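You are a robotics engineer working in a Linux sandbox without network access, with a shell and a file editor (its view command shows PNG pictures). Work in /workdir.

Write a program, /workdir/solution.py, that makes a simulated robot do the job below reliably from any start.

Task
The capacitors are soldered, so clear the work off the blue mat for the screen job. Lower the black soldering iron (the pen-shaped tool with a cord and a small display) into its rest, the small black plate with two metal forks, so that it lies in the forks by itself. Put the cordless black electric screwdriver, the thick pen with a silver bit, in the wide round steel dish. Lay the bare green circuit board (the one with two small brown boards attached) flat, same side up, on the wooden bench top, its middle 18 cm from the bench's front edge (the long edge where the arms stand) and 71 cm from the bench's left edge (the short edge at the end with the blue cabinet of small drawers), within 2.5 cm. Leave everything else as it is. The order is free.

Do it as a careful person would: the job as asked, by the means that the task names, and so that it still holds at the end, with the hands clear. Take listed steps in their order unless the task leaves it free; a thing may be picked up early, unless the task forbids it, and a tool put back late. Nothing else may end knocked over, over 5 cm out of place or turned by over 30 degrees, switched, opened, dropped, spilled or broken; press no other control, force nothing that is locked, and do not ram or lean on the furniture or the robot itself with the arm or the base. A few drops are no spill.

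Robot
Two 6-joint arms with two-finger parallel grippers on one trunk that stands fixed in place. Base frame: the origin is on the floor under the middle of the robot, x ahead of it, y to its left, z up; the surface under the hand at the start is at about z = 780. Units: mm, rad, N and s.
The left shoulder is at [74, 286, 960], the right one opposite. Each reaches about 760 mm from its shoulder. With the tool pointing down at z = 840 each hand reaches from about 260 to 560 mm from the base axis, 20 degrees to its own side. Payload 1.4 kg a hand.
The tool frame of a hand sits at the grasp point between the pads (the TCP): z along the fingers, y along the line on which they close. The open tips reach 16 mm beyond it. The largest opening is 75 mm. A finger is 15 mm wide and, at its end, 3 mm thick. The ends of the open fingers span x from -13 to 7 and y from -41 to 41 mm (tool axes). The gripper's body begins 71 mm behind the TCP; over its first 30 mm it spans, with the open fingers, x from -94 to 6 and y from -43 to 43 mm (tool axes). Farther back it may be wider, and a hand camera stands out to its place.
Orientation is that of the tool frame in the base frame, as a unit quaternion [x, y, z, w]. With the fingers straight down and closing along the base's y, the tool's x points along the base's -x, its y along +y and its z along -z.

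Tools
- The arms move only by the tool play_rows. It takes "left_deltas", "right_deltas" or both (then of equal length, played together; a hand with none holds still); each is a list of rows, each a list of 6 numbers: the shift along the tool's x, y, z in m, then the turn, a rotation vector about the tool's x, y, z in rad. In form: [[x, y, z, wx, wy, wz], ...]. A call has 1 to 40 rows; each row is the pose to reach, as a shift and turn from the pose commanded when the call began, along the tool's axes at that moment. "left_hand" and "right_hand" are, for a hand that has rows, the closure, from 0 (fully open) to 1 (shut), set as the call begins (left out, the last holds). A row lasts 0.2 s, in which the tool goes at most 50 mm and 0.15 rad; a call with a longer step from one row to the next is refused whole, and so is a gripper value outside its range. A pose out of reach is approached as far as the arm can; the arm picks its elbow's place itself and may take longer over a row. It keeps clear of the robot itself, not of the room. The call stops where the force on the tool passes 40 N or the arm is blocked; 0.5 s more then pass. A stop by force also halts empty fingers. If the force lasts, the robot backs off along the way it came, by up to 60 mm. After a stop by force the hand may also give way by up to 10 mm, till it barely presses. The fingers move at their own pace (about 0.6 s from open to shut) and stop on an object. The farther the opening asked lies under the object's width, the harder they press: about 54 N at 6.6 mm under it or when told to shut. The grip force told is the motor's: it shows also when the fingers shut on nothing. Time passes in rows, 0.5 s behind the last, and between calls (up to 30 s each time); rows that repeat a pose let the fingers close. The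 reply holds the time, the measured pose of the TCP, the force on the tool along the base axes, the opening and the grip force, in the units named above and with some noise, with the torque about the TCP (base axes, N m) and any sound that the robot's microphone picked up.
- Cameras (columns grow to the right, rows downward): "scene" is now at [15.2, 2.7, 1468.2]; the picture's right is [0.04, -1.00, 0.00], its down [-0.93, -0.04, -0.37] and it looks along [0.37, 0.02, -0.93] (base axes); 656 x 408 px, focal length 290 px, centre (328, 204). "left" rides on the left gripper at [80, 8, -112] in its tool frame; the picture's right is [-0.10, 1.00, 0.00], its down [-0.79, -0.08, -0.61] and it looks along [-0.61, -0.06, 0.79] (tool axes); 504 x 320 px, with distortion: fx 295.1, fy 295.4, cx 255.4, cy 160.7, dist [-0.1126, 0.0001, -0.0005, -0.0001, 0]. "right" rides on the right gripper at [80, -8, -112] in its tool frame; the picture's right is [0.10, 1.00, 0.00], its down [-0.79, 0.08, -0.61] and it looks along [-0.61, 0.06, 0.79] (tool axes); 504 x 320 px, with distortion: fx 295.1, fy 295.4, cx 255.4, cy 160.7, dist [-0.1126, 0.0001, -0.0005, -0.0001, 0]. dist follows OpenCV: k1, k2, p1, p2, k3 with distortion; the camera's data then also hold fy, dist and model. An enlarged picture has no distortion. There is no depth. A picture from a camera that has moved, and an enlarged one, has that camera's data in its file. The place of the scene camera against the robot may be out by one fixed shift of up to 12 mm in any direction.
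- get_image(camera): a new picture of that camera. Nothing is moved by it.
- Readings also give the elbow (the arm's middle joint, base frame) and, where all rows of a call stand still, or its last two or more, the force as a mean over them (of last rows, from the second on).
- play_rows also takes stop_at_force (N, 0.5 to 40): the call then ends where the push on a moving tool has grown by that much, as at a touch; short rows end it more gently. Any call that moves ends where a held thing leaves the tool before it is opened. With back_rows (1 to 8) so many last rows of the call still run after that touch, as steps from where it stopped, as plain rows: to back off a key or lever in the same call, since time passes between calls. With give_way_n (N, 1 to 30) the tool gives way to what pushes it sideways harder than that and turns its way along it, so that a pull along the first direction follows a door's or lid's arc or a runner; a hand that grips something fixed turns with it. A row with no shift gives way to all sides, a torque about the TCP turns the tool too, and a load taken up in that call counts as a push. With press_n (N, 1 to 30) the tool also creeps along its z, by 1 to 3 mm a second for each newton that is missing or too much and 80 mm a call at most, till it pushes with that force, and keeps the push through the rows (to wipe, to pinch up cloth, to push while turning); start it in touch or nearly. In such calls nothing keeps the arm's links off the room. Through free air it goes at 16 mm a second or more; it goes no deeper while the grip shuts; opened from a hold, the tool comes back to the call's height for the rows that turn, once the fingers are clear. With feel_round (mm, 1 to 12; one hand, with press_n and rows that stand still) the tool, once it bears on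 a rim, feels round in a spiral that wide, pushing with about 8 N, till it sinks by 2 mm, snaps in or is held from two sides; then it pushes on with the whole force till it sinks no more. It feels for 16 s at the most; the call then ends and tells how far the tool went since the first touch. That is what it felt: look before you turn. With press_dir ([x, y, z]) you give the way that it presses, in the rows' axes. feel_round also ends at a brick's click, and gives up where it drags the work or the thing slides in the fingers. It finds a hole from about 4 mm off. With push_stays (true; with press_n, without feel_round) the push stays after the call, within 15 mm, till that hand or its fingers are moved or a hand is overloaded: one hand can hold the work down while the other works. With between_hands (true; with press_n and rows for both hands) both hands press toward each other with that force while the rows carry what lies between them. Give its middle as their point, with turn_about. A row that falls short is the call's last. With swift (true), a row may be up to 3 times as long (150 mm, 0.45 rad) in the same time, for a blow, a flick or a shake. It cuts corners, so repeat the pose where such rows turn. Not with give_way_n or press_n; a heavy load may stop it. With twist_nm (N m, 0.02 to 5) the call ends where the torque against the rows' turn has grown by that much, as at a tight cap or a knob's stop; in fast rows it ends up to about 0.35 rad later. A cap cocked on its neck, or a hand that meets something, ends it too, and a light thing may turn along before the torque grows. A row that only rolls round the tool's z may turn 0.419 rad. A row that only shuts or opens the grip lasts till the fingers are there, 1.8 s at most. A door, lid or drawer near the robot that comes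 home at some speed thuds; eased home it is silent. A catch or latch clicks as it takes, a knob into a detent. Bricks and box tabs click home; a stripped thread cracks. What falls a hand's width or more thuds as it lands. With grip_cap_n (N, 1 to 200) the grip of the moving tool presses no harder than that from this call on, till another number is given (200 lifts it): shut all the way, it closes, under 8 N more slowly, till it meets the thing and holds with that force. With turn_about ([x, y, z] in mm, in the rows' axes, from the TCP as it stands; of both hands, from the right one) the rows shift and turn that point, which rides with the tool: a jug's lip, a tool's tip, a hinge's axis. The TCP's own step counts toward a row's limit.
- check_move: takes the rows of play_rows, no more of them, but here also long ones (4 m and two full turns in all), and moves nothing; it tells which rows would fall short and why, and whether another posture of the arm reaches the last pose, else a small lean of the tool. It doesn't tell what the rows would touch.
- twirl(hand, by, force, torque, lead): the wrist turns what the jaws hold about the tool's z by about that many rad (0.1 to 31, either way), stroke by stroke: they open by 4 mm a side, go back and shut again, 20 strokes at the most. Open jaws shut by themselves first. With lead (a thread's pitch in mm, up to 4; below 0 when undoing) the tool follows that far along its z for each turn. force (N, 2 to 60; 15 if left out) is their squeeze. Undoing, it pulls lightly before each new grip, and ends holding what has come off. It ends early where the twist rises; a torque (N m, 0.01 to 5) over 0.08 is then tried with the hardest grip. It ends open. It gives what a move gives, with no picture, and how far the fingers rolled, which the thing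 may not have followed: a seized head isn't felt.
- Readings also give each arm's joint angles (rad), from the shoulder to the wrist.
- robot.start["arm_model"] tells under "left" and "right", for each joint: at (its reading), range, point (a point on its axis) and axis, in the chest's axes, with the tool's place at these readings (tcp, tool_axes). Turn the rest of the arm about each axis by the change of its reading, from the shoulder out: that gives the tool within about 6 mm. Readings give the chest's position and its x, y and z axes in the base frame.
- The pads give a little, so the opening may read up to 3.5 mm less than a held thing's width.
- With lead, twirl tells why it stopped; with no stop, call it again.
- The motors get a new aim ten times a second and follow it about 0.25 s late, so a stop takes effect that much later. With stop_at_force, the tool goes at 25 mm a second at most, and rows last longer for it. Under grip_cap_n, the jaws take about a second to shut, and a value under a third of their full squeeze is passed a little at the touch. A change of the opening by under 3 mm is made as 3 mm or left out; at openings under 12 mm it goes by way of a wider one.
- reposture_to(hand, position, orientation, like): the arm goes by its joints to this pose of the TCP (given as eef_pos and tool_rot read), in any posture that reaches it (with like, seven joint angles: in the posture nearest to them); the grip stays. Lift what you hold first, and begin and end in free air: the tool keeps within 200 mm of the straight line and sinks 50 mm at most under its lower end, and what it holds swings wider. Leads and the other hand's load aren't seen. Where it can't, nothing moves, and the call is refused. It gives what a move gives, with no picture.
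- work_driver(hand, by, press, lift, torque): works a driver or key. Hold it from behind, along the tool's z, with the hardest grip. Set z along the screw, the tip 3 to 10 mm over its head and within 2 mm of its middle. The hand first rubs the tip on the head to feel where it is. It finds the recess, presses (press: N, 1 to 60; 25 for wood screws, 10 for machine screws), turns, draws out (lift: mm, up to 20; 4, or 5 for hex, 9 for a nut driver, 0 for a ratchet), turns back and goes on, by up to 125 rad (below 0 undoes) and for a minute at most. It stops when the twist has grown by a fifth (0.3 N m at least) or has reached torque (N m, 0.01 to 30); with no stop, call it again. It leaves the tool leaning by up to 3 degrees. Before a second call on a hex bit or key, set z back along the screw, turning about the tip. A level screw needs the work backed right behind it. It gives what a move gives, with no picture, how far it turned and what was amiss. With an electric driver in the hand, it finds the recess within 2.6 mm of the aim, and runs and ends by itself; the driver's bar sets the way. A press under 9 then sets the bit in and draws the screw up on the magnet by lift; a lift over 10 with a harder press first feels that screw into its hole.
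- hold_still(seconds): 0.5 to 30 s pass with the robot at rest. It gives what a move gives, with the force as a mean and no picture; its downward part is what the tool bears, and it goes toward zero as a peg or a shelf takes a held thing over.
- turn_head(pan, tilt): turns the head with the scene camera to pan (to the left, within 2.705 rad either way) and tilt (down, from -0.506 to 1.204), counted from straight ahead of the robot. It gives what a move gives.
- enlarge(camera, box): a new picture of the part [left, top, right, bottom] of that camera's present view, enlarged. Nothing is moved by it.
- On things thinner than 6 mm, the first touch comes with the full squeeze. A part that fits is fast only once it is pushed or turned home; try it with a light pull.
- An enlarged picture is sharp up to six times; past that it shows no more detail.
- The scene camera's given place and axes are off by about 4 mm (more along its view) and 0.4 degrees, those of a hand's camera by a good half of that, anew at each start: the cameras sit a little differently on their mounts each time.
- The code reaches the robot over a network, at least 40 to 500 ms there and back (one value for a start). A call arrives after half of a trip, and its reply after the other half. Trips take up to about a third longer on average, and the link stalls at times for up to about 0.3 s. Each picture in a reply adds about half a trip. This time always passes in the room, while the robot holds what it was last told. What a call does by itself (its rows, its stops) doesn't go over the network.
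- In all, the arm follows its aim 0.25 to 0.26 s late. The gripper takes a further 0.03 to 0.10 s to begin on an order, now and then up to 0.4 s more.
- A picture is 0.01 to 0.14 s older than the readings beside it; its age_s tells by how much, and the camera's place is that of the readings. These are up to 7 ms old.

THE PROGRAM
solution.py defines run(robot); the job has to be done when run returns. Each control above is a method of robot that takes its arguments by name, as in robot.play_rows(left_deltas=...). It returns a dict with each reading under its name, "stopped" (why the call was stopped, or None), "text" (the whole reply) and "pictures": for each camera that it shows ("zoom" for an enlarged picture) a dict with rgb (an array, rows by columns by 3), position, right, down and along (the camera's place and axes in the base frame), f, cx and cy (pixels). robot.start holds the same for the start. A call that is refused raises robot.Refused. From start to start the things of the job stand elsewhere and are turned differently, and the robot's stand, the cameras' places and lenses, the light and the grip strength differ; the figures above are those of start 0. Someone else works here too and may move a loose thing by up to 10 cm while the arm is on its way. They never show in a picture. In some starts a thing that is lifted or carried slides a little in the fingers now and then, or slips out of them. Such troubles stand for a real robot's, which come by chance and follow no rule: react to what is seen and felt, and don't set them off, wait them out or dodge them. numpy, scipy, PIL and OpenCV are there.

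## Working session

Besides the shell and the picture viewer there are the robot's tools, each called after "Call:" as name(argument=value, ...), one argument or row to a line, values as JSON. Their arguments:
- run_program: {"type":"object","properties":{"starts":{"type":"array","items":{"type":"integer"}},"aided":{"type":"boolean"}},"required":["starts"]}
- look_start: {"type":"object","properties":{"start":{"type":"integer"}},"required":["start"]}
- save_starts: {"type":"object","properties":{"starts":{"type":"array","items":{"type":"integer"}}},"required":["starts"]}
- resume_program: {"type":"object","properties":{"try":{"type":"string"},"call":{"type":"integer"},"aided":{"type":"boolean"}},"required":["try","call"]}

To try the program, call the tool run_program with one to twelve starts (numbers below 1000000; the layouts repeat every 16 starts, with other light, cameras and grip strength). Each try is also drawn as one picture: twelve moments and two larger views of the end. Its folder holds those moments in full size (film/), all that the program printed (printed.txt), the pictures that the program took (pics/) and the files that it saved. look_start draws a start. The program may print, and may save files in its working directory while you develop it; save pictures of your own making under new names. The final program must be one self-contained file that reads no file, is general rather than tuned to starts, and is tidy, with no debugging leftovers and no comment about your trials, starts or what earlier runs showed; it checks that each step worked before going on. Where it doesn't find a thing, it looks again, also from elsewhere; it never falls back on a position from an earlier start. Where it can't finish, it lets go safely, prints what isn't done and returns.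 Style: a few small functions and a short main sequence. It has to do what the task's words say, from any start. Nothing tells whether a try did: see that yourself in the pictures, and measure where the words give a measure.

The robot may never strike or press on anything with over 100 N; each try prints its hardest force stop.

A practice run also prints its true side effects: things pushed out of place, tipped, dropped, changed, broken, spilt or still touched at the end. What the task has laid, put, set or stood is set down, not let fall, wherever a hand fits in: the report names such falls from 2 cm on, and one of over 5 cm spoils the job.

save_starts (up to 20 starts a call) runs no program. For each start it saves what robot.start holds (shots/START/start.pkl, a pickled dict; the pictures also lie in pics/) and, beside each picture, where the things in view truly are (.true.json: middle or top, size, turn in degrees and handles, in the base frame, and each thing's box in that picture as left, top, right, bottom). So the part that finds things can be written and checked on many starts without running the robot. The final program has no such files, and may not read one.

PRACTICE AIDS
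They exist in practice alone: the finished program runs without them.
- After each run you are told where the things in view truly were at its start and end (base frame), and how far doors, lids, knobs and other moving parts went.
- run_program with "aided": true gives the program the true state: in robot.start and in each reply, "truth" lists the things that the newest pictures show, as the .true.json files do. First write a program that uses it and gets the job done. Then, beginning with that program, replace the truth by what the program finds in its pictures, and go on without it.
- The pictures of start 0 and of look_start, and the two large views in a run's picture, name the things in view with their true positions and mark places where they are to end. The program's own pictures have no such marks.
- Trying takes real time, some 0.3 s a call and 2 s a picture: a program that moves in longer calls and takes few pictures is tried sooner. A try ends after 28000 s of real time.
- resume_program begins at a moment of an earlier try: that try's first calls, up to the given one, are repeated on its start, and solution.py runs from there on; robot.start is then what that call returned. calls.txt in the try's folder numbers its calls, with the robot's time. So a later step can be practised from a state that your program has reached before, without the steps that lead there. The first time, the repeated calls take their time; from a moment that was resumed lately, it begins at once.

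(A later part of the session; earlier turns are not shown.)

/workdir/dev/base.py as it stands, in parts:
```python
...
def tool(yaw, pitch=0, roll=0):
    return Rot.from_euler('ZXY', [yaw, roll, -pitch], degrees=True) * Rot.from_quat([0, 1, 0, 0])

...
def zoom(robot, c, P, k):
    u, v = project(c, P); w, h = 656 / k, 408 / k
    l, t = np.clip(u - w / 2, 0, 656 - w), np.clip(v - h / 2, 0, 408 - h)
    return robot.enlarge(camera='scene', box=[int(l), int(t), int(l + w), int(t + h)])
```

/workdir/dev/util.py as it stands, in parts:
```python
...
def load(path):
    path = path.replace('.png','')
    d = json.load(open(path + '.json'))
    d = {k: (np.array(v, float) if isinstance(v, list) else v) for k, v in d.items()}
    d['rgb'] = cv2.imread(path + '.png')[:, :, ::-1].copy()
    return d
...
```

View /workdir/v/a.png

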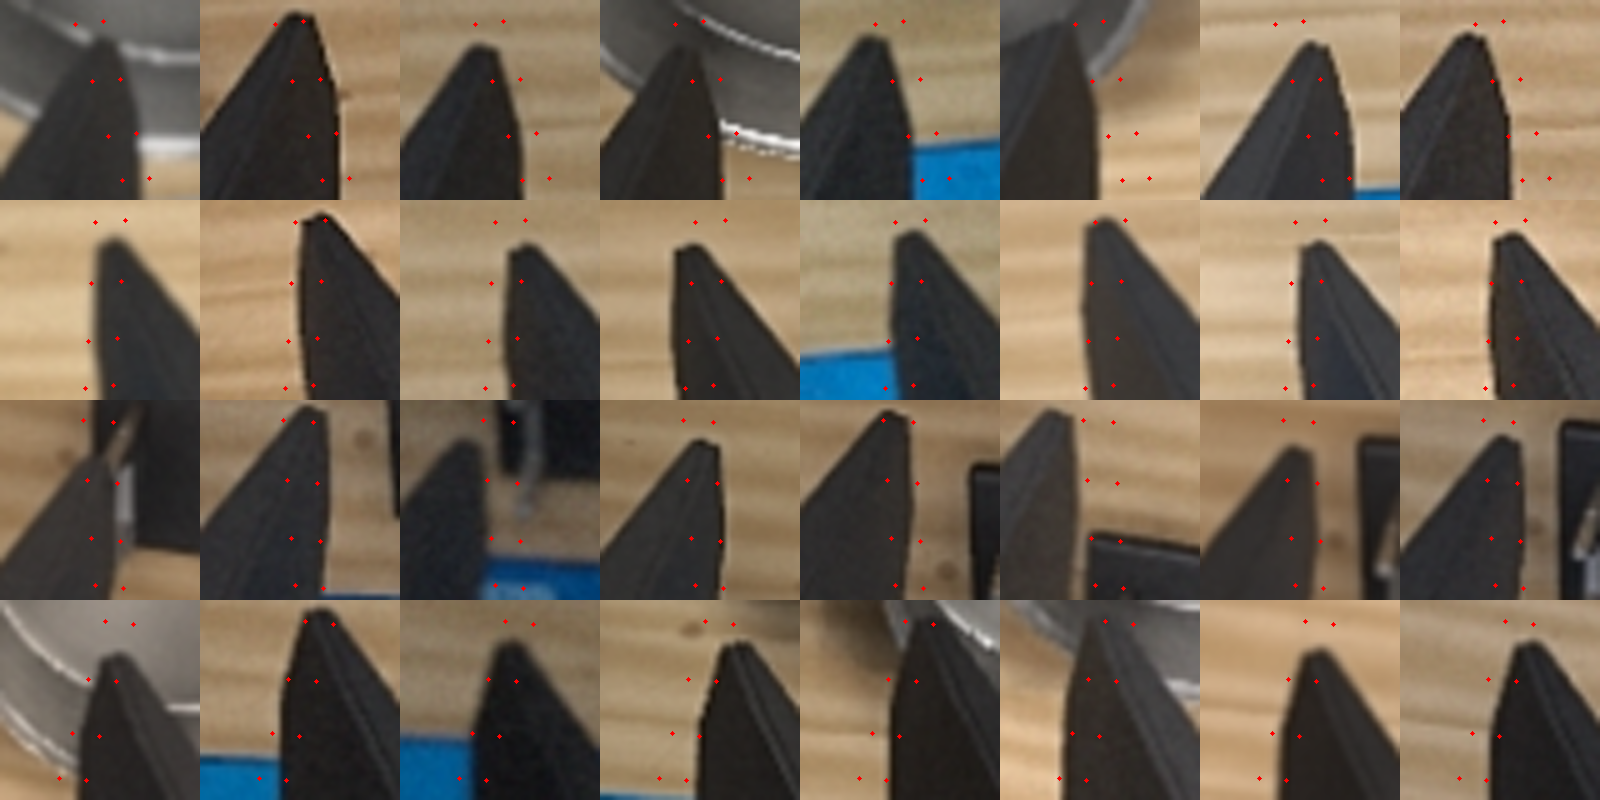

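```bash
cd /workdir; cat dev/base.py - > solution.py <<'EOF'

def run(robot):
    log = open('log.txt', 'w')
    r = robot.start
    cp, cR = np.array(r['right_eef_pos']), Rot.from_quat(r['right_tool_rot'])
    def rep(tag, r):
        print(tag, 't', r['time_s'], 'err', np.round(np.array(r['right_eef_pos']) - cp, 1), np.round(np.degrees((Rot.from_quat(r['right_tool_rot']) * cR.inv()).as_rotvec()), 1), 'z', r['right_eef_pos'][2], 'F', r['right_wrist_force'], r['stopped'], file=log, flush=True)
    def go(p, R, step=40, hold=0, tag='go', **kw):
        nonlocal cp, cR
        d = cR.inv().apply(np.array(p, float) - cp); w = (cR.inv() * R).as_rotvec()
        n = int(max(1, np.ceil(np.linalg.norm(d) / step), np.ceil(np.linalg.norm(w) / .13)))
        rows = [[float(x) for x in np.r_[d / 1000, w] * (i + 1) / n] for i in range(n)]
        r = robot.play_rows(right_deltas=rows + rows[-1:] * hold, **kw)
        cp, cR = np.array(p, float), R
        rep(tag, r)
        return r
    def wait():
        for t in (0.5, 1.5): rep('   wait', robot.hold_still(seconds=t))
    for p, R in (([400, -230, 930], tool(60, 10)), ([519, -122, 887], tool(90, 15, -15)), ([519, -122, 847], tool(90, 15, -15)), ([410, -220, 892], tool(90, 10))):
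        go(p, R); wait()
    go([545, -275, 860], tool(0, 25), hold=3, right_hand=0.6); wait()
    go([545, -275, 830], tool(0, 25), step=5, tag='slow'); wait()
    for k in range(1, 6): go([545, -275 + k, 830], cR, tag='y+1')
    for k in range(1, 6): go([545 + k, -270, 830], cR, tag='x+1')
    for k in range(1, 23): 
        r = go([550, -270, 830 - 2 * k], cR, tag='z-2 %d' % (830 - 2 * k))
        if r['right_eef_pos'][2] - cp[2] > 9: break
    wait()
    go([550, -270, 825], cR, step=8, tag='up'); wait()
    r = go([550, -270, 785], cR, step=2, tag='touch', stop_at_force=4)
    print(r['text'][:700], file=log)
    wait()
    r = robot.play_rows(right_deltas=[[0, 0, 0, 0, 0, 0]] * 3); rep('zero', r)
    go(cp + [0, 0, 30], cR, step=8, tag='up30'); wait()
    log.close()
EOF
```

```text
(no output)
```

Call:
run_program(
  starts=[0],
  aided=true,
)

```text
start 0: the program ran to its end; ended at 70 s after 56 calls; force stops 0; side effects: none; picture: runs/006_start0/film.png
truly, at the start (base frame, mm): soldering iron middle [519.0, -100.0, 797.0], turned -89.0 degrees; soldering iron cradle top [410.0, -220.0, 806.0], turned -90.0 degrees; electric screwdriver middle [552.0, -124.0, 790.0], turned -135.0 degrees; steel parts dish middle [344.0, -48.0, 801.0], turned 120.0 degrees; green circuit board middle [560.0, 37.0, 789.0], turned -55.0 degrees; workbench front strip top [305.0, 0.0, 780.0], turned -90.0 degrees; soldering iron rest middle [410.0, -220.0, 802.0], turned -90.0 degrees; brown power board middle [491.0, 65.0, 792.0], turned to -0.0 degrees (shut -12.0, open 35.0); four-wire ribbon middle [508.0, 71.0, 788.0], turned to 0.0 degrees (shut -35.0, open 5.0); brown headphone board middle [520.0, 102.0, 786.0], turned to 0.0 degrees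 (shut -30.0, open 30.0); wire nippers middle [582.0, -155.0, 786.0], turned -90.0 degrees; nippers handle middle [598.0, -191.0, 788.0], turned to -0.0 degrees (shut 0.0, open 21.0); tester key middle [495.0, 266.0, 807.0], slid to -0.0 (shut 0.0, open 2.0); volume wheel middle [591.0, 58.0, 790.0], turned to -0.0 degrees (shut 0.0, open 240.0); narrow sorting mat middle [610.0, -276.0, 782.0], turned -90.0 degrees; tester spring contact middle [476.0, 315.0, 790.0], slid to -0.0 (shut 0.0, open 2.0)
truly, at the end (base frame, mm): soldering iron middle [519.0, -100.0, 797.0], turned -89.0 degrees; soldering iron cradle top [410.0, -220.0, 806.0], turned -90.0 degrees; electric screwdriver middle [552.0, -124.0, 790.0], turned -135.0 degrees; steel parts dish middle [344.0, -48.0, 801.0], turned 120.0 degrees; green circuit board middle [560.0, 37.0, 789.0], turned -55.0 degrees; workbench front strip top [305.0, 0.0, 780.0], turned -90.0 degrees; narrow sorting mat middle [609.0, -276.0, 782.0], turned -90.0 degrees; iron temperature key middle [520.0, -173.0, 812.0], slid to -0.0 (shut 0.0, open 1.0); nippers handle middle [598.0, -191.0, 788.0], turned to -0.0 degrees (shut 0.0, open 21.0); wire nippers middle [582.0, -155.0, 786.0], turned -90.0 degrees; soldering iron rest middle [410.0, -220.0, 802.0], turned -90.0 degrees; screwdriver loosen key middle [550.0, -117.0, 794.0], slid to -0.0 (shut 0.0, open 1.0); screwdriver tighten key middle [559.0, -107.0, 794.0], slid to -0.0 (shut 0.0, open 1.0); battery middle [674.0, -111.0, 789.0], turned -180.0 degrees; handheld battery drawer middle [540.0, -482.0, 788.0], slid to 0.1 (shut 0.0, open 58.0); battery middle [693.0, -122.0, 789.0], turned -169.0 degrees
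truly, parts that move: brown power board turns from -12 (shut) to 35 (open) degrees: -0 at the start, -0 to -0 on the way, -0 at the end; four-wire ribbon turns from -35 (shut) to 5 (open) degrees: 0 at the start, 0 to 0 on the way, 0 at the end; brown headphone board turns from -30 (shut) to 30 (open) degrees: 0 at the start, 0 to 0 on the way, 0 at the end; nippers handle turns from 0 (shut) to 21 (open) degrees: -0 at the start, -0 to -0 on the way, -0 at the end; tester key slides from 0 (shut) to 2 (open) mm: -0 at the start, -0 to -0 on the way, -0 at the end; volume wheel turns from 0 (shut) to 240 (open) degrees: -0 at the start, -0 to -0 on the way, -0 at the end; tester spring contact slides from 0 (shut) to 2 (open) mm: -0 at the start, -0 to -0 on the way, -0 at the end; handheld battery drawer slides from 0 (shut) to 58 (open) mm: 0.1 at the start, 0.1 to 0.1 on the way, 0.1 at the end
```

```bash
cd /workdir; cat runs/006_start0/log.txt
```

```text
go t 2.4 err [0.2 0.5 3.9] [ 0.  -0.6 -0.2] z 933.9 F [-0.3, 0.2, 2.0] None
   wait t 3.5 err [0.1 0.3 3.9] [ 0.  -0.6 -0.3] z 933.9 F [-0.5, 0.1, 1.3] None
   wait t 5.6 err [0.1 0.3 3.8] [ 0.  -0.6 -0.3] z 933.8 F [-0.7, 0.7, 0.9] None
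go t 7.2 err [ 1.1 -3.6  3.9] [ 0.1 -0.3 -0.4] z 890.9 F [4.9, 2.3, 0.3] None
   wait t 8.2 err [ 1.5 -2.4  3.6] [ 0.1 -0.4 -0.4] z 890.6 F [-2.8, -0.3, -0.3] None
   wait t 10.3 err [ 1.5 -2.4  3.6] [ 0.1 -0.4 -0.4] z 890.6 F [-2.1, -1.6, 1.5] None
go t 11.3 err [ 2.3 -1.4  7.4] [ 0.1 -0.7 -0.3] z 854.4 F [2.4, 1.2, 2.5] None
   wait t 12.4 err [ 2.2 -1.5  7.4] [ 0.1 -0.7 -0.3] z 854.4 F [0.1, 0.1, 0.8] None
   wait t 14.5 err [ 2.1 -1.5  7.2] [ 0.1 -0.5 -0.3] z 854.2 F [0.5, 1.0, 1.9] None
go t 15.9 err [ 1.9  0.7 -2.5] [-0.6  0.1  0.2] z 889.5 F [4.3, 1.2, -0.8] None
   wait t 16.9 err [ 1.9  0.5 -2.6] [-0.6  0.2  0. ] z 889.4 F [4.0, 1.4, -0.7] None
   wait t 19.0 err [ 1.8  0.5 -2.5] [-0.6  0.2  0. ] z 889.5 F [2.6, 1.0, 1.2] None
go t 22.8 err [-2.1  3.   3.1] [ 0.2 -0.2  0.6] z 863.1 F [-5.6, -0.2, 0.2] None
   wait t 23.9 err [-2.   3.   3.2] [ 0.2 -0.2  0.6] z 863.2 F [-5.6, -0.6, 0.4] None
   wait t 26.0 err [-1.9  2.9  3.2] [ 0.2 -0.2  0.6] z 863.2 F [-5.5, 0.4, -1.1] None
slow t 28.0 err [2.3 2.5 7.5] [ 0.2 -0.5  0.6] z 837.5 F [-0.1, 0.3, 1.9] None
   wait t 29.1 err [2.2 2.5 7.5] [ 0.2 -0.5  0.6] z 837.5 F [-0.1, 0.5, 2.5] None
   wait t 31.1 err [2.1 2.4 7.3] [ 0.2 -0.5  0.6] z 837.3 F [0.9, 0.3, 2.2] None
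y+1 t 31.9 err [2.2 2.  6.8] [ 0.2 -0.5  0.6] z 836.8 F [-0.8, 0.2, 2.1] None
y+1 t 32.7 err [2.1 1.4 6.8] [ 0.2 -0.5  0.6] z 836.8 F [-1.1, -0.7, 2.1] None
y+1 t 33.5 err [2.1 1.  6.5] [ 0.2 -0.5  0.6] z 836.5 F [-1.9, -0.4, 2.2] None
y+1 t 34.3 err [2.1 0.5 6.4] [ 0.1 -0.5  0.5] z 836.4 F [-0.4, -0.3, 1.6] None
y+1 t 35.1 err [2.1 0.  6.4] [ 0.2 -0.5  0.5] z 836.4 F [-1.6, -0.2, 1.5] None
x+1 t 35.9 err [0.6 0.1 5.1] [ 0.1 -0.4  0.5] z 835.1 F [-0.1, -1.0, 0.7] None
x+1 t 36.7 err [-0.3  0.   3.1] [ 0.1 -0.2  0.5] z 833.1 F [-5.7, -0.1, 0.2] None
x+1 t 37.5 err [-1.3  0.   3.2] [ 0.1 -0.2  0.5] z 833.2 F [-5.5, -1.3, 1.0] None
x+1 t 38.3 err [-0.3  0.2  4.1] [ 0.2 -0.4  0.5] z 834.1 F [-5.9, -0.9, 0.1] None
x+1 t 39.1 err [0.1 0.4 3.5] [ 0.2 -0.5  0.5] z 833.5 F [-8.8, -1.1, 0.4] None
z-2 828 t 39.9 err [-0.2  0.3  4.3] [ 0.1 -0.3  0.5] z 832.3 F [-3.4, -0.3, 1.5] None
z-2 826 t 40.7 err [-0.2  0.5  5.4] [ 0.1 -0.2  0.5] z 831.4 F [-3.1, -1.1, 0.7] None
z-2 824 t 41.5 err [0.1 0.5 6.7] [ 0.1 -0.3  0.5] z 830.7 F [-2.6, -0.7, 1.5] None
z-2 822 t 42.2 err [0.8 0.5 5.9] [ 0.1 -0.3  0.5] z 827.9 F [0.6, 0.0, 2.5] None
z-2 820 t 43.0 err [1.8 0.7 7.4] [ 0.2 -0.7  0.5] z 827.4 F [0.7, -0.3, 1.9] None
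z-2 818 t 43.8 err [2.3 0.6 7.7] [ 0.2 -0.7  0.5] z 825.7 F [-1.4, 0.0, 1.7] None
z-2 816 t 44.6 err [2.6 0.2 7.7] [ 0.3 -0.7  0.4] z 823.7 F [-0.1, -0.3, 2.0] None
z-2 814 t 45.4 err [2.3 0.7 7.7] [ 0.3 -0.7  0.4] z 821.7 F [1.2, 0.5, 2.4] None
z-2 812 t 46.2 err [2.4 0.6 8. ] [ 0.3 -0.5  0.4] z 820.0 F [-1.0, -0.3, 2.6] None
z-2 810 t 47.0 err [2.7 1.  8.3] [ 0.3 -0.7  0.4] z 818.3 F [3.9, -0.8, 0.7] None
z-2 808 t 47.8 err [2.4 0.7 8.1] [ 0.3 -0.5  0.4] z 816.1 F [0.3, 0.0, 2.1] None
z-2 806 t 48.6 err [2.1 0.6 7.2] [ 0.3 -0.5  0.4] z 813.2 F [3.5, -0.2, 1.0] None
z-2 804 t 49.4 err [2.3 0.1 7.7] [ 0.3 -0.7  0.4] z 811.7 F [-2.6, -0.6, 2.0] None
z-2 802 t 50.2 err [2.4 0.3 7.7] [ 0.3 -0.5  0.3] z 809.7 F [-2.2, -0.7, 1.9] None
z-2 800 t 51.0 err [3.1 0.6 7.8] [ 0.3 -0.5  0.4] z 807.8 F [0.9, -0.7, 0.8] None
z-2 798 t 51.8 err [3.2 1.  9.6] [ 0.3 -0.7  0.4] z 807.6 F [0.2, -0.1, 4.2] None
   wait t 52.9 err [3.2 0.7 9.7] [ 0.3 -0.7  0.4] z 807.7 F [0.9, 0.5, 2.7] None
   wait t 54.9 err [3.2 0.7 9.7] [ 0.3 -0.7  0.4] z 807.7 F [0.7, -0.1, 2.5] None
up t 56.3 err [ -4.6   0.2 -11.3] [0.  1.6 0.4] z 813.7 F [0.0, -0.7, -3.1] None
   wait t 57.4 err [ -4.5   0.2 -11.3] [0.  1.3 0.4] z 813.7 F [0.8, -0.7, -2.6] None
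   wait t 59.5 err [ -4.3   0.3 -11. ] [0.  1.3 0.4] z 814.0 F [1.2, -0.6, -2.7] None
touch t 61.5 err [ 0.6  0.  29. ] [0.3 0.2 0.3] z 814.0 F [0.1, 0.5, 0.4] stopped in row 7 (right hand): the force on the tool changed by as much as was asked; the commanded pose now lies on the row's line, as far along as the tool got
time_s: 61.5
left_eef_pos: [268.8, 42.2, 1016.1]
left_tool_rot: [0.001, 1.0, -0.003, -0.001]
left_wrist_force: [0.2, 0.9, -0.1]
left_torque: [0.01, 0.0, 0.03]
left_finger_gap: 75.0
left_grip_force: 0.1
left_joint angles: [0.794, 0.361, 0.0, 1.251, 1.525, 1.567, 0.792]
left_elbow: [139.9, 219.0, 1207.0]
right_eef_pos: [550.6, -270.0, 814.0]
right_tool_rot: [-0.002, 0.977, 0.003, 0.215]
right_wrist_force: [0.1, 0.5, 0.4]
right_torque: [0.05, -0.03, 0.03]
right_finger_gap: 30.5
right_grip_force: 0.2
right_joint angles: [0.063, 0.752, 0.0, 1.477, 0.482, 1.59, 0.054]
right_elbow: [259.9, -287.1, 1152.9]
right joints allow a turn about the tool's z of: [1.92, -2.094]
chest position: [-0.1, -0.1, 9
   wait t 62.6 err [ 0.6  0.4 29. ] [0.3 0.2 0.1] z 814.0 F [0.1, 0.5, 0.6] None
   wait t 64.7 err [ 0.6  0.4 29. ] [0.3 0.2 0.1] z 814.0 F [0.2, -0.6, 0.3] None
zero t 65.9 err [ 0.6  0.4 29. ] [0.3 0.2 0.1] z 814.0 F [-0.5, -0.1, -0.4] None
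up30 t 67.3 err [-2.4  0.  19.4] [ 0.2  1.  -0.1] z 834.4 F [-1.1, -0.9, -1.6] None
   wait t 68.4 err [-2.7  0.1 19.6] [0.1 1.  0. ] z 834.6 F [0.7, -0.5, -2.4] None
   wait t 70.4 err [-2.6  0.1 19.9] [0.1 1.  0. ] z 834.9 F [-0.1, -0.9, -2.3] None
```

```bash
cd /workdir
mkdir -p src; cat > src/1_see.py <<'EOF'
"""Clears the blue mat: iron into its rest, screwdriver into the dish, circuit board onto the bench.

The scene camera's pictures are laid out as a plan of the bench.  Things are found by fitting their
outlines to pictures, and a hand learns where it truly is by matching its own picture to the plan.
Lengths are in mm, angles in degrees, poses are 4 x 4 matrices in the base frame.
"""
import itertools

import cv2
import numpy as np
from scipy.optimize import least_squares
from scipy.spatial.transform import Rotation

TOP = 780.0                        # height of the bench top
BENCH_THICKNESS = 40.0
MAT_TOP = TOP + 2.0
FROM_FRONT, FROM_LEFT = 180.0, 710.0
WOOD = np.array([195.0, 162.0, 120.0])    # pictures are balanced so that the bench has this colour


class Trouble(Exception):
    """A step did not work; the message tells why."""


# ---------------------------------------------------------------- poses

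def pose(xyz=(0, 0, 0), yaw=0.0, pitch=0.0, roll=0.0):
    return rigid(Rotation.from_euler("ZYX", [yaw, pitch, roll], degrees=True).as_matrix(), xyz)


def rigid(axes, xyz):
    result = np.eye(4)
    result[:3, :3], result[:3, 3] = axes, xyz
    return result


def place(frame, points):
    return np.asarray(points, float) @ frame[:3, :3].T + frame[:3, 3]


def shifted(frame, shift):
    return pose(shift) @ frame


def twisted(frame, twist):
    """The frame, shifted by twist[:3] and turned about its origin by twist[3:] (rad, base axes)."""
    return rigid(Rotation.from_rotvec(twist[3:]).as_matrix() @ frame[:3, :3], frame[:3, 3] + twist[:3])


def twist_to(frame, goal):
    turn = Rotation.from_matrix(goal[:3, :3] @ frame[:3, :3].T).as_rotvec()
    return np.r_[goal[:3, 3] - frame[:3, 3], turn]


def yaw_of(frame):
    return np.degrees(np.arctan2(frame[1, 0], frame[0, 0]))


def unit(vectors):
    return vectors / np.linalg.norm(vectors, axis=-1, keepdims=True)


inverse, norm = np.linalg.inv, np.linalg.norm


# ---------------------------------------------------------------- pictures

def camera_pose(picture):
    axes = np.array([picture["right"], picture["down"], picture["along"]]).T
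    return rigid(Rotation.from_matrix(axes).as_matrix(), picture["position"])


def white_balance(picture):
    """The gains that give the bench its usual colour in this camera."""
    rgb = cv2.GaussianBlur(picture["rgb"], (0, 0), 2).reshape(-1, 3).astype(float)
    r, g, b = rgb.T
    return WOOD / np.median(rgb[(r - b > 0.17 * r) & (r - b < 0.6 * r) & (r > 0.97 * g) & (r > 70)], axis=0)


class View:
    """A picture with the pose of its camera; `hidden` marks the pixels that the hand covers."""

    def __init__(self, picture, gains, camera):
        self.rgb = (picture["rgb"] * gains).astype(np.float32)
        self.hidden = np.zeros(self.rgb.shape[:2], np.uint8)
        self.camera = camera
        self.focal = np.array([picture["f"], picture.get("fy", picture["f"])])
        self.centre = np.array([picture["cx"], picture["cy"]]) - 0.5
        self.bend = picture["dist"][0] if "dist" in picture else 0.0

    def pixels(self, points):
        local = place(inverse(self.camera), points)
        flat = local[..., :2] / np.maximum(local[..., 2:], 1e-3)
        square = np.minimum((flat ** 2).sum(-1, keepdims=True), 2.5)
        return flat * (1 + self.bend * square) * self.focal + self.centre

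    def colours(self, points, blur=0.0):
        """The colours at a grid of points, and which of the points are in view."""
        at = self.pixels(points).clip(-9, 9999).astype(np.float32)
        rgb = cv2.GaussianBlur(self.rgb, (0, 0), blur) if blur else self.rgb
        seen = cv2.remap(self.hidden, at, None, cv2.INTER_NEAREST, borderValue=1) == 0
        return cv2.remap(rgb, at, None, cv2.INTER_LINEAR, borderMode=cv2.BORDER_REPLICATE), seen


def grid(xs, ys, step, z):
    x, y = np.meshgrid(np.arange(*xs, step), np.arange(*ys, step), indexing="ij")
    return np.dstack([x, y, np.full(x.shape, z)])


def from_above(views, points, blur=0.0):
    """The views laid onto a level grid of points, and which of the points any of them shows."""
    plan, known = np.zeros(points.shape, np.float32), np.zeros(points.shape[:2], bool)
    for view in views:
        rgb, seen = view.colours(points, blur)
        plan[seen] = rgb[seen]
        known |= seen
    return plan, known


def cues(rgb):
    """How dark, blue, green and colourless each colour is; a clear edge is a step of about one."""
    r, g, b = np.moveaxis(rgb, -1, 0)
    bright = rgb.max(-1)
    return np.stack([np.clip((170 - bright) / 120, 0, 1), np.clip((b - r) / 170, 0, 1),
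                     np.clip((g - np.maximum(r, b)) / 70, -0.5, 0.5),
                     1 - np.clip(np.abs(r - b) / (0.33 * bright + 15), 0, 1)], -1)


DARK, BLUE, GREEN, GREY = range(4)


def is_wood(rgb):
    r, g, b = np.moveaxis(rgb, -1, 0)
    return (r - b > 0.2 * r) & (r - b < 0.6 * r) & (r > g) & (r > 45)


# ---------------------------------------------------------------- outlines of things

def edge(start, end, cue, radius=0.0, outward=None):
    """Probes along an edge whose outside lies to the right: point, outward direction, radius, cue."""
    start, end = np.array(start, float), np.array(end, float)
    count = int(np.clip(norm(end - start) / 3, 2, 30))
    points = start + np.outer((np.arange(count) + 0.5) / count, end - start)
    outward = np.cross(end - start, [0, 0, 1]) if outward is None else np.array(outward, float)
    return np.c_[points, np.tile([*unit(outward), radius, cue], (count, 1))]


def rod(start, end, radius, cue):
    """Both sides of a round piece that lies along x."""
    return np.vstack([edge((start, 0, 0), (end, 0, 0), cue, radius), edge((end, 0, 0), (start, 0, 0), cue, radius)])


def plate(xs, ys, z, cue):
    corners = [(xs[0], ys[0], z), (xs[1], ys[0], z), (xs[1], ys[1], z), (xs[0], ys[1], z)]
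    return [edge(corners[i - 1], corners[i], cue) for i in range(4)]


def disc(radius, z, cue):
    angle = np.radians(np.arange(0, 360, 4))
    outward = np.c_[np.cos(angle), np.sin(angle), 0 * angle]
    return [np.c_[outward * radius + [0, 0, z], outward, np.tile([0, cue], (len(angle), 1))]]


class Shape:
    """A thing's outline in parts, each of which has to show; `height` is that of its origin at rest."""

    def __init__(self, name, height, parts, turns=360):
        self.name, self.height, self.turns = name, height, turns
        probes = np.vstack(parts)
        self.points, self.outward, self.radius = probes[:, :3], probes[:, 3:6], probes[:, 6]
        self.cue = probes[:, 7].astype(int)
        self.part = np.repeat(np.arange(len(parts)), [len(part) for part in parts])

    def outline(self, frame, view):
        """Where the view should show the probes, and their outward directions across its line of sight."""
        points, outward = place(frame, self.points), self.outward @ frame[:3, :3].T
        across = unit(np.cross(frame[:3, 0], points - view.camera[:3, 3]))
        across *= np.sign((across * outward).sum(1, keepdims=True))
        outward = np.where(self.radius[:, None] > 0, across, outward)
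        return points + outward * self.radius[:, None], outward


def end_face(x, half, direction, cue):
    return edge((x, -half * direction, 0), (x, half * direction, 0), cue)


IRON = Shape("soldering iron", TOP + 15, [
    rod(-92, -51, 3, DARK),
    np.vstack([rod(-18, 88, 7.5, DARK), end_face(-93.5, 2, -1, DARK), end_face(-49.5, 2, 1, DARK),
               end_face(-20.5, 6, -1, DARK), edge((89.5, 4, 0), (89.5, 7, 0), DARK), edge((89.5, -7, 0), (89.5, -4, 0), DARK)])])
SCREWDRIVER = Shape("screwdriver", TOP + 10, [
    np.vstack([rod(-104, -92, 2, GREY), rod(-89, -81, 5, GREY)]),
    rod(-74, -25, 8, DARK), np.vstack([rod(-25, 85, 8, DARK), end_face(90, 6, 1, DARK)])])
BOARD = Shape("circuit board", TOP + 7, [
    np.vstack(plate((-35, 45), (-41, 41), 0, GREEN)), np.vstack(plate((-29, -6), (-29, 29), 4, DARK))])
REST = Shape("iron's rest", TOP, [np.vstack(plate((-50, 50), (-30, 30), 3, DARK))], turns=180)
DISH = Shape("steel dish", TOP, disc(74, 42, GREY), turns=1)
MAT = Shape("blue mat", TOP + 3, plate((-151.5, 151.5), (-204, 204), 0, BLUE), turns=180)

LEVEL = np.array([20, 20, 0.01, 0.01, 0.01, 10])     # slack of a fit: x, y, z, then turns about them
RAISED = np.array([20, 20, 15, 0.01, 10, 10])


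def find_edges(shape, frame, view, reach):
    """For each probe the pixel of the best step within reach, its strength, and whether it is in view."""
    points, outward = shape.outline(frame, view)
    steps = np.arange(-reach - 2, reach + 2.01, 0.25)
    line = points[:, None] + steps[:, None] * outward[:, None]
    rgb, seen = view.colours(line)
    profile = cues(rgb)[np.arange(len(points)), :, shape.cue]
    kernel = np.sin(np.linspace(-np.pi, np.pi, 17))
    drop = -np.lib.stride_tricks.sliding_window_view(profile, 17, axis=1) @ (2 * kernel / np.abs(kernel).sum())
    best = (drop * (1 - 0.3 * (steps[8:-8] / reach) ** 2)).argmax(1)
    rows = np.arange(len(points))
    at = view.pixels(line[rows, best + 8])
    along = view.pixels(points + np.cross(outward, np.where(shape.radius[:, None] > 0, np.cross(outward, frame[:3, 0]), frame[:3, 2]))) - view.pixels(points)
    normal = unit(along[:, ::-1] * [1, -1] + 1e-9)
    normal *= (norm(points - view.camera[:3, 3], axis=1) / view.focal[0])[:, None]
    return at, normal, drop[rows, best], seen.all(1)


def fit(shape, guess, views, slack, reach=8.0):
    """The pose near the guess that fits the views best, and the share of the outline that each view bears out."""
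    def posed(change):
        return guess @ twisted(np.eye(4), np.r_[change[:3], np.radians(change[3:])])

    def misses(change):
        frame = posed(change)
        return [((view.pixels(shape.outline(frame, view)[0]) - at) * normal).sum(1)
                for view, (at, normal, _, _) in zip(views, found)]

    change = np.zeros(6)
    for span in (reach, reach / 2 + 1, 2.5):
        found = [find_edges(shape, posed(change), view, span) for view in views]
        weights = [seen * np.clip(drop / 0.4 - 0.25, 0, 1) for _, _, drop, seen in found]
        change = least_squares(lambda c: np.concatenate([*map(np.multiply, misses(c), weights), c / slack]),
                               change, loss="cauchy", f_scale=span / 4, x_scale=np.minimum(slack, 1), max_nfev=15).x
    shares = []
    for miss, (_, _, drop, seen) in zip(misses(change), found):
        good = seen & (drop > 0.2) & (np.abs(miss) < 1.8)
        parts = [shape.part == part for part in np.unique(shape.part)]
        shown = [good[part].sum() / seen[part].sum() for part in parts if seen[part].mean() > 0.3]
        shares.append(min(shown) if shown and seen.mean() > 0.25 else np.nan)
    return posed(change), np.array(shares)


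def candidates(shape, views, xs=(150, 850), ys=(-480, 480), step=2.0, count=4):
    """The level poses at which the shape's outline shows most strongly."""
    points = grid(xs, ys, step, shape.height + shape.points[:, 2].mean())
    plan, known = from_above(views, points, 1.0)
    maps = cv2.GaussianBlur(cues(plan), (0, 0), 0.8)
    maps[~known] = 0
    used = np.unique(shape.cue)
    half = int(norm(shape.points[:, :2], axis=1).max() / step) + 8
    padded = cv2.copyMakeBorder(np.ascontiguousarray(maps[..., used]), *[half] * 4, cv2.BORDER_REPLICATE)
    best, best_yaw = np.full(known.shape, -np.inf), np.zeros(known.shape)
    for yaw in range(0, shape.turns, 3):
        stencil = np.zeros((2 * half + 1, 2 * half + 1, len(used)), np.float32)
        for depth, sign in ((-3.5, 1), (3.5, -1)):
            out = np.where(shape.radius > 0, np.maximum(shape.radius + depth, 0), depth)
            cells = np.round(place(pose(yaw=yaw), shape.points + shape.outward * out[:, None]) / step).astype(int) + half
            np.add.at(stencil, (cells[:, 0], cells[:, 1], np.searchsorted(used, shape.cue)), sign)
        score = cv2.matchTemplate(padded, stencil, cv2.TM_CCORR)
        best_yaw[score > best] = yaw
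        best = np.maximum(best, score)
    peaks = np.argwhere((best == cv2.dilate(best, np.ones((9, 9)))) & known)
    peaks = sorted(map(tuple, peaks), key=lambda peak: -best[peak])[:count]
    return [pose([*points[peak][:2], shape.height], best_yaw[peak]) for peak in peaks]


def search(shape, views, slack=LEVEL, **where):
    """The best fit of the shape anywhere in the views, and the share of its outline that shows."""
    fits = [fit(shape, turned, views, slack) for guess in candidates(shape, views, **where)
            for turned in ([guess, guess @ pose((10, 0, 0), 180)] if shape is SCREWDRIVER else [guess])]
    frame, shares = max(fits, key=lambda found: np.nan_to_num(found[1]).max())
    return frame, np.nan_to_num(shares).max()
EOF
cat > dev/off.py <<'EOF'
import sys,json,glob,time,pickle; sys.path.insert(0,'/workdir/dev')
from util import load
for f in sorted(glob.glob('/workdir/src/*.py')): exec(open(f).read())
np.set_printoptions(precision=2,suppress=True,linewidth=200)
STARTS=[0,1,2,3,4,5,6,7,8,9,13,15]
def truth(i): return {t['name']:t for t in json.load(open(f'/workdir/runs/005_start{i}/truth.json'))}
def draw(view,items,k=2,crop=None):
    im=cv2.resize(view.rgb.clip(0,255).astype(np.uint8)[:,:,::-1],None,fx=k,fy=k,interpolation=cv2.INTER_CUBIC)
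    hid=cv2.resize(view.hidden,None,fx=k,fy=k,interpolation=cv2.INTER_NEAREST)
    cv2.drawContours(im,cv2.findContours(hid,cv2.RETR_LIST,cv2.CHAIN_APPROX_SIMPLE)[0],-1,(255,0,255),1)
    for shape,frame in items:
        for p in (view.pixels(shape.outline(frame,view)[0])+0.5)*k-0.5:
            if abs(p).max()<1e4: cv2.circle(im,(int(round(p[0])),int(round(p[1]))),1,(0,0,255),-1)
    return im
def tiles(i,sl=slice(0,4)):
    g=white_balance(load(f'/workdir/runs/005_start{i}/pics/000_scene'))
    return [View(p,g,camera_pose(p)) for p in map(load,sorted(glob.glob(f'/workdir/runs/005_start{i}/pics/*zoom.png'))[sl])]
EOF
cat > dev/t1.py <<'EOF'
exec(open('/workdir/dev/off.py').read())
for i in STARTS[:int(sys.argv[1])]:
    V=tiles(i); T=truth(i); o=np.array(T['green circuit board']['centre'])-[560,37,789]; t=time.time()
    m,s=search(MAT,V,np.array([20,20,20,.01,.01,5]),count=1)
    dz=MAT.height-m[2,3]; sh=np.r_[np.array([622,4])+o[:2]-m[:2,3],dz]
    for v in V: v.camera=shifted(v.camera,sh)
    m=shifted(m,sh); y=(yaw_of(m)+90)%180-90
    for v in V: v.camera=pose(m[:3,3],-y)@pose(-m[:3,3])@v.camera
    line='%2d mat %.2f sh %s'%(i,s,sh.round(1)); items=[(MAT,pose(m[:3,3]))]
    for S,n in((IRON,'soldering iron'),(SCREWDRIVER,'electric screwdriver'),(BOARD,'green circuit board'),(REST,'soldering iron rest'),(DISH,'steel parts dish')):
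        f,s=search(S,V); items.append((S,f))
        line+=' | %s %.0f s%.2f'%((f[:2,3]-T[n]['centre'][:2]).round(1),(yaw_of(f)-T[n]['yaw']+180)%360-180 if S is not DISH else 0,s)
    print(line,'%.0fs'%(time.time()-t))
    if i==0:
        Z=tiles(i,slice(4,7))
        for z in Z: z.camera=V[0].camera
        cv2.imwrite('v/a.png',np.vstack([draw(Z[0],items)[100:700],draw(V[1],items)[:600]]))
EOF
python3 dev/t1.py 4
```

```text
 0 mat 0.73 sh [-3.6  5.6  4.1] | [ 2.1 -1.9] 5 s0.97 | [-5.4 -7.1] -180 s0.98 | [-20.4  29.8] -180 s0.42 | [-0.1 -2.1] 180 s0.96 | [ 0.6 -0.8] 0 s1.00 6s
 1 mat 0.80 sh [  3.6 -10.6   6.7] | [ 2.5 -2.6] 5 s0.88 | [-4.8 -7.6] -180 s0.87 | [-20.1  28.5] -180 s0.45 | [ 0.7 -3.4] -180 s0.98 | [ 0.3 -4.9] 0 s0.92 6s
 2 mat 0.80 sh [-12.9   4.9  -1.6] | [ 24.2 -29.6] 134 s0.86 | [-1.9 -3.1] -0 s0.83 | [-20.8  30.1] 180 s0.54 | [-1.4 -1.2] 180 s0.96 | [-2.1  1.4] 0 s0.86 6s
 3 mat 0.79 sh [6.9 6.8 2.7] | [ 24.4 -30.3] 135 s0.87 | [-5.  -6.4] -180 s0.81 | [ -51.3 -146.8] -125 s0.59 | [-0.6 -1.1] 180 s0.96 | [0.2 0.1] 0 s1.00 6s
```

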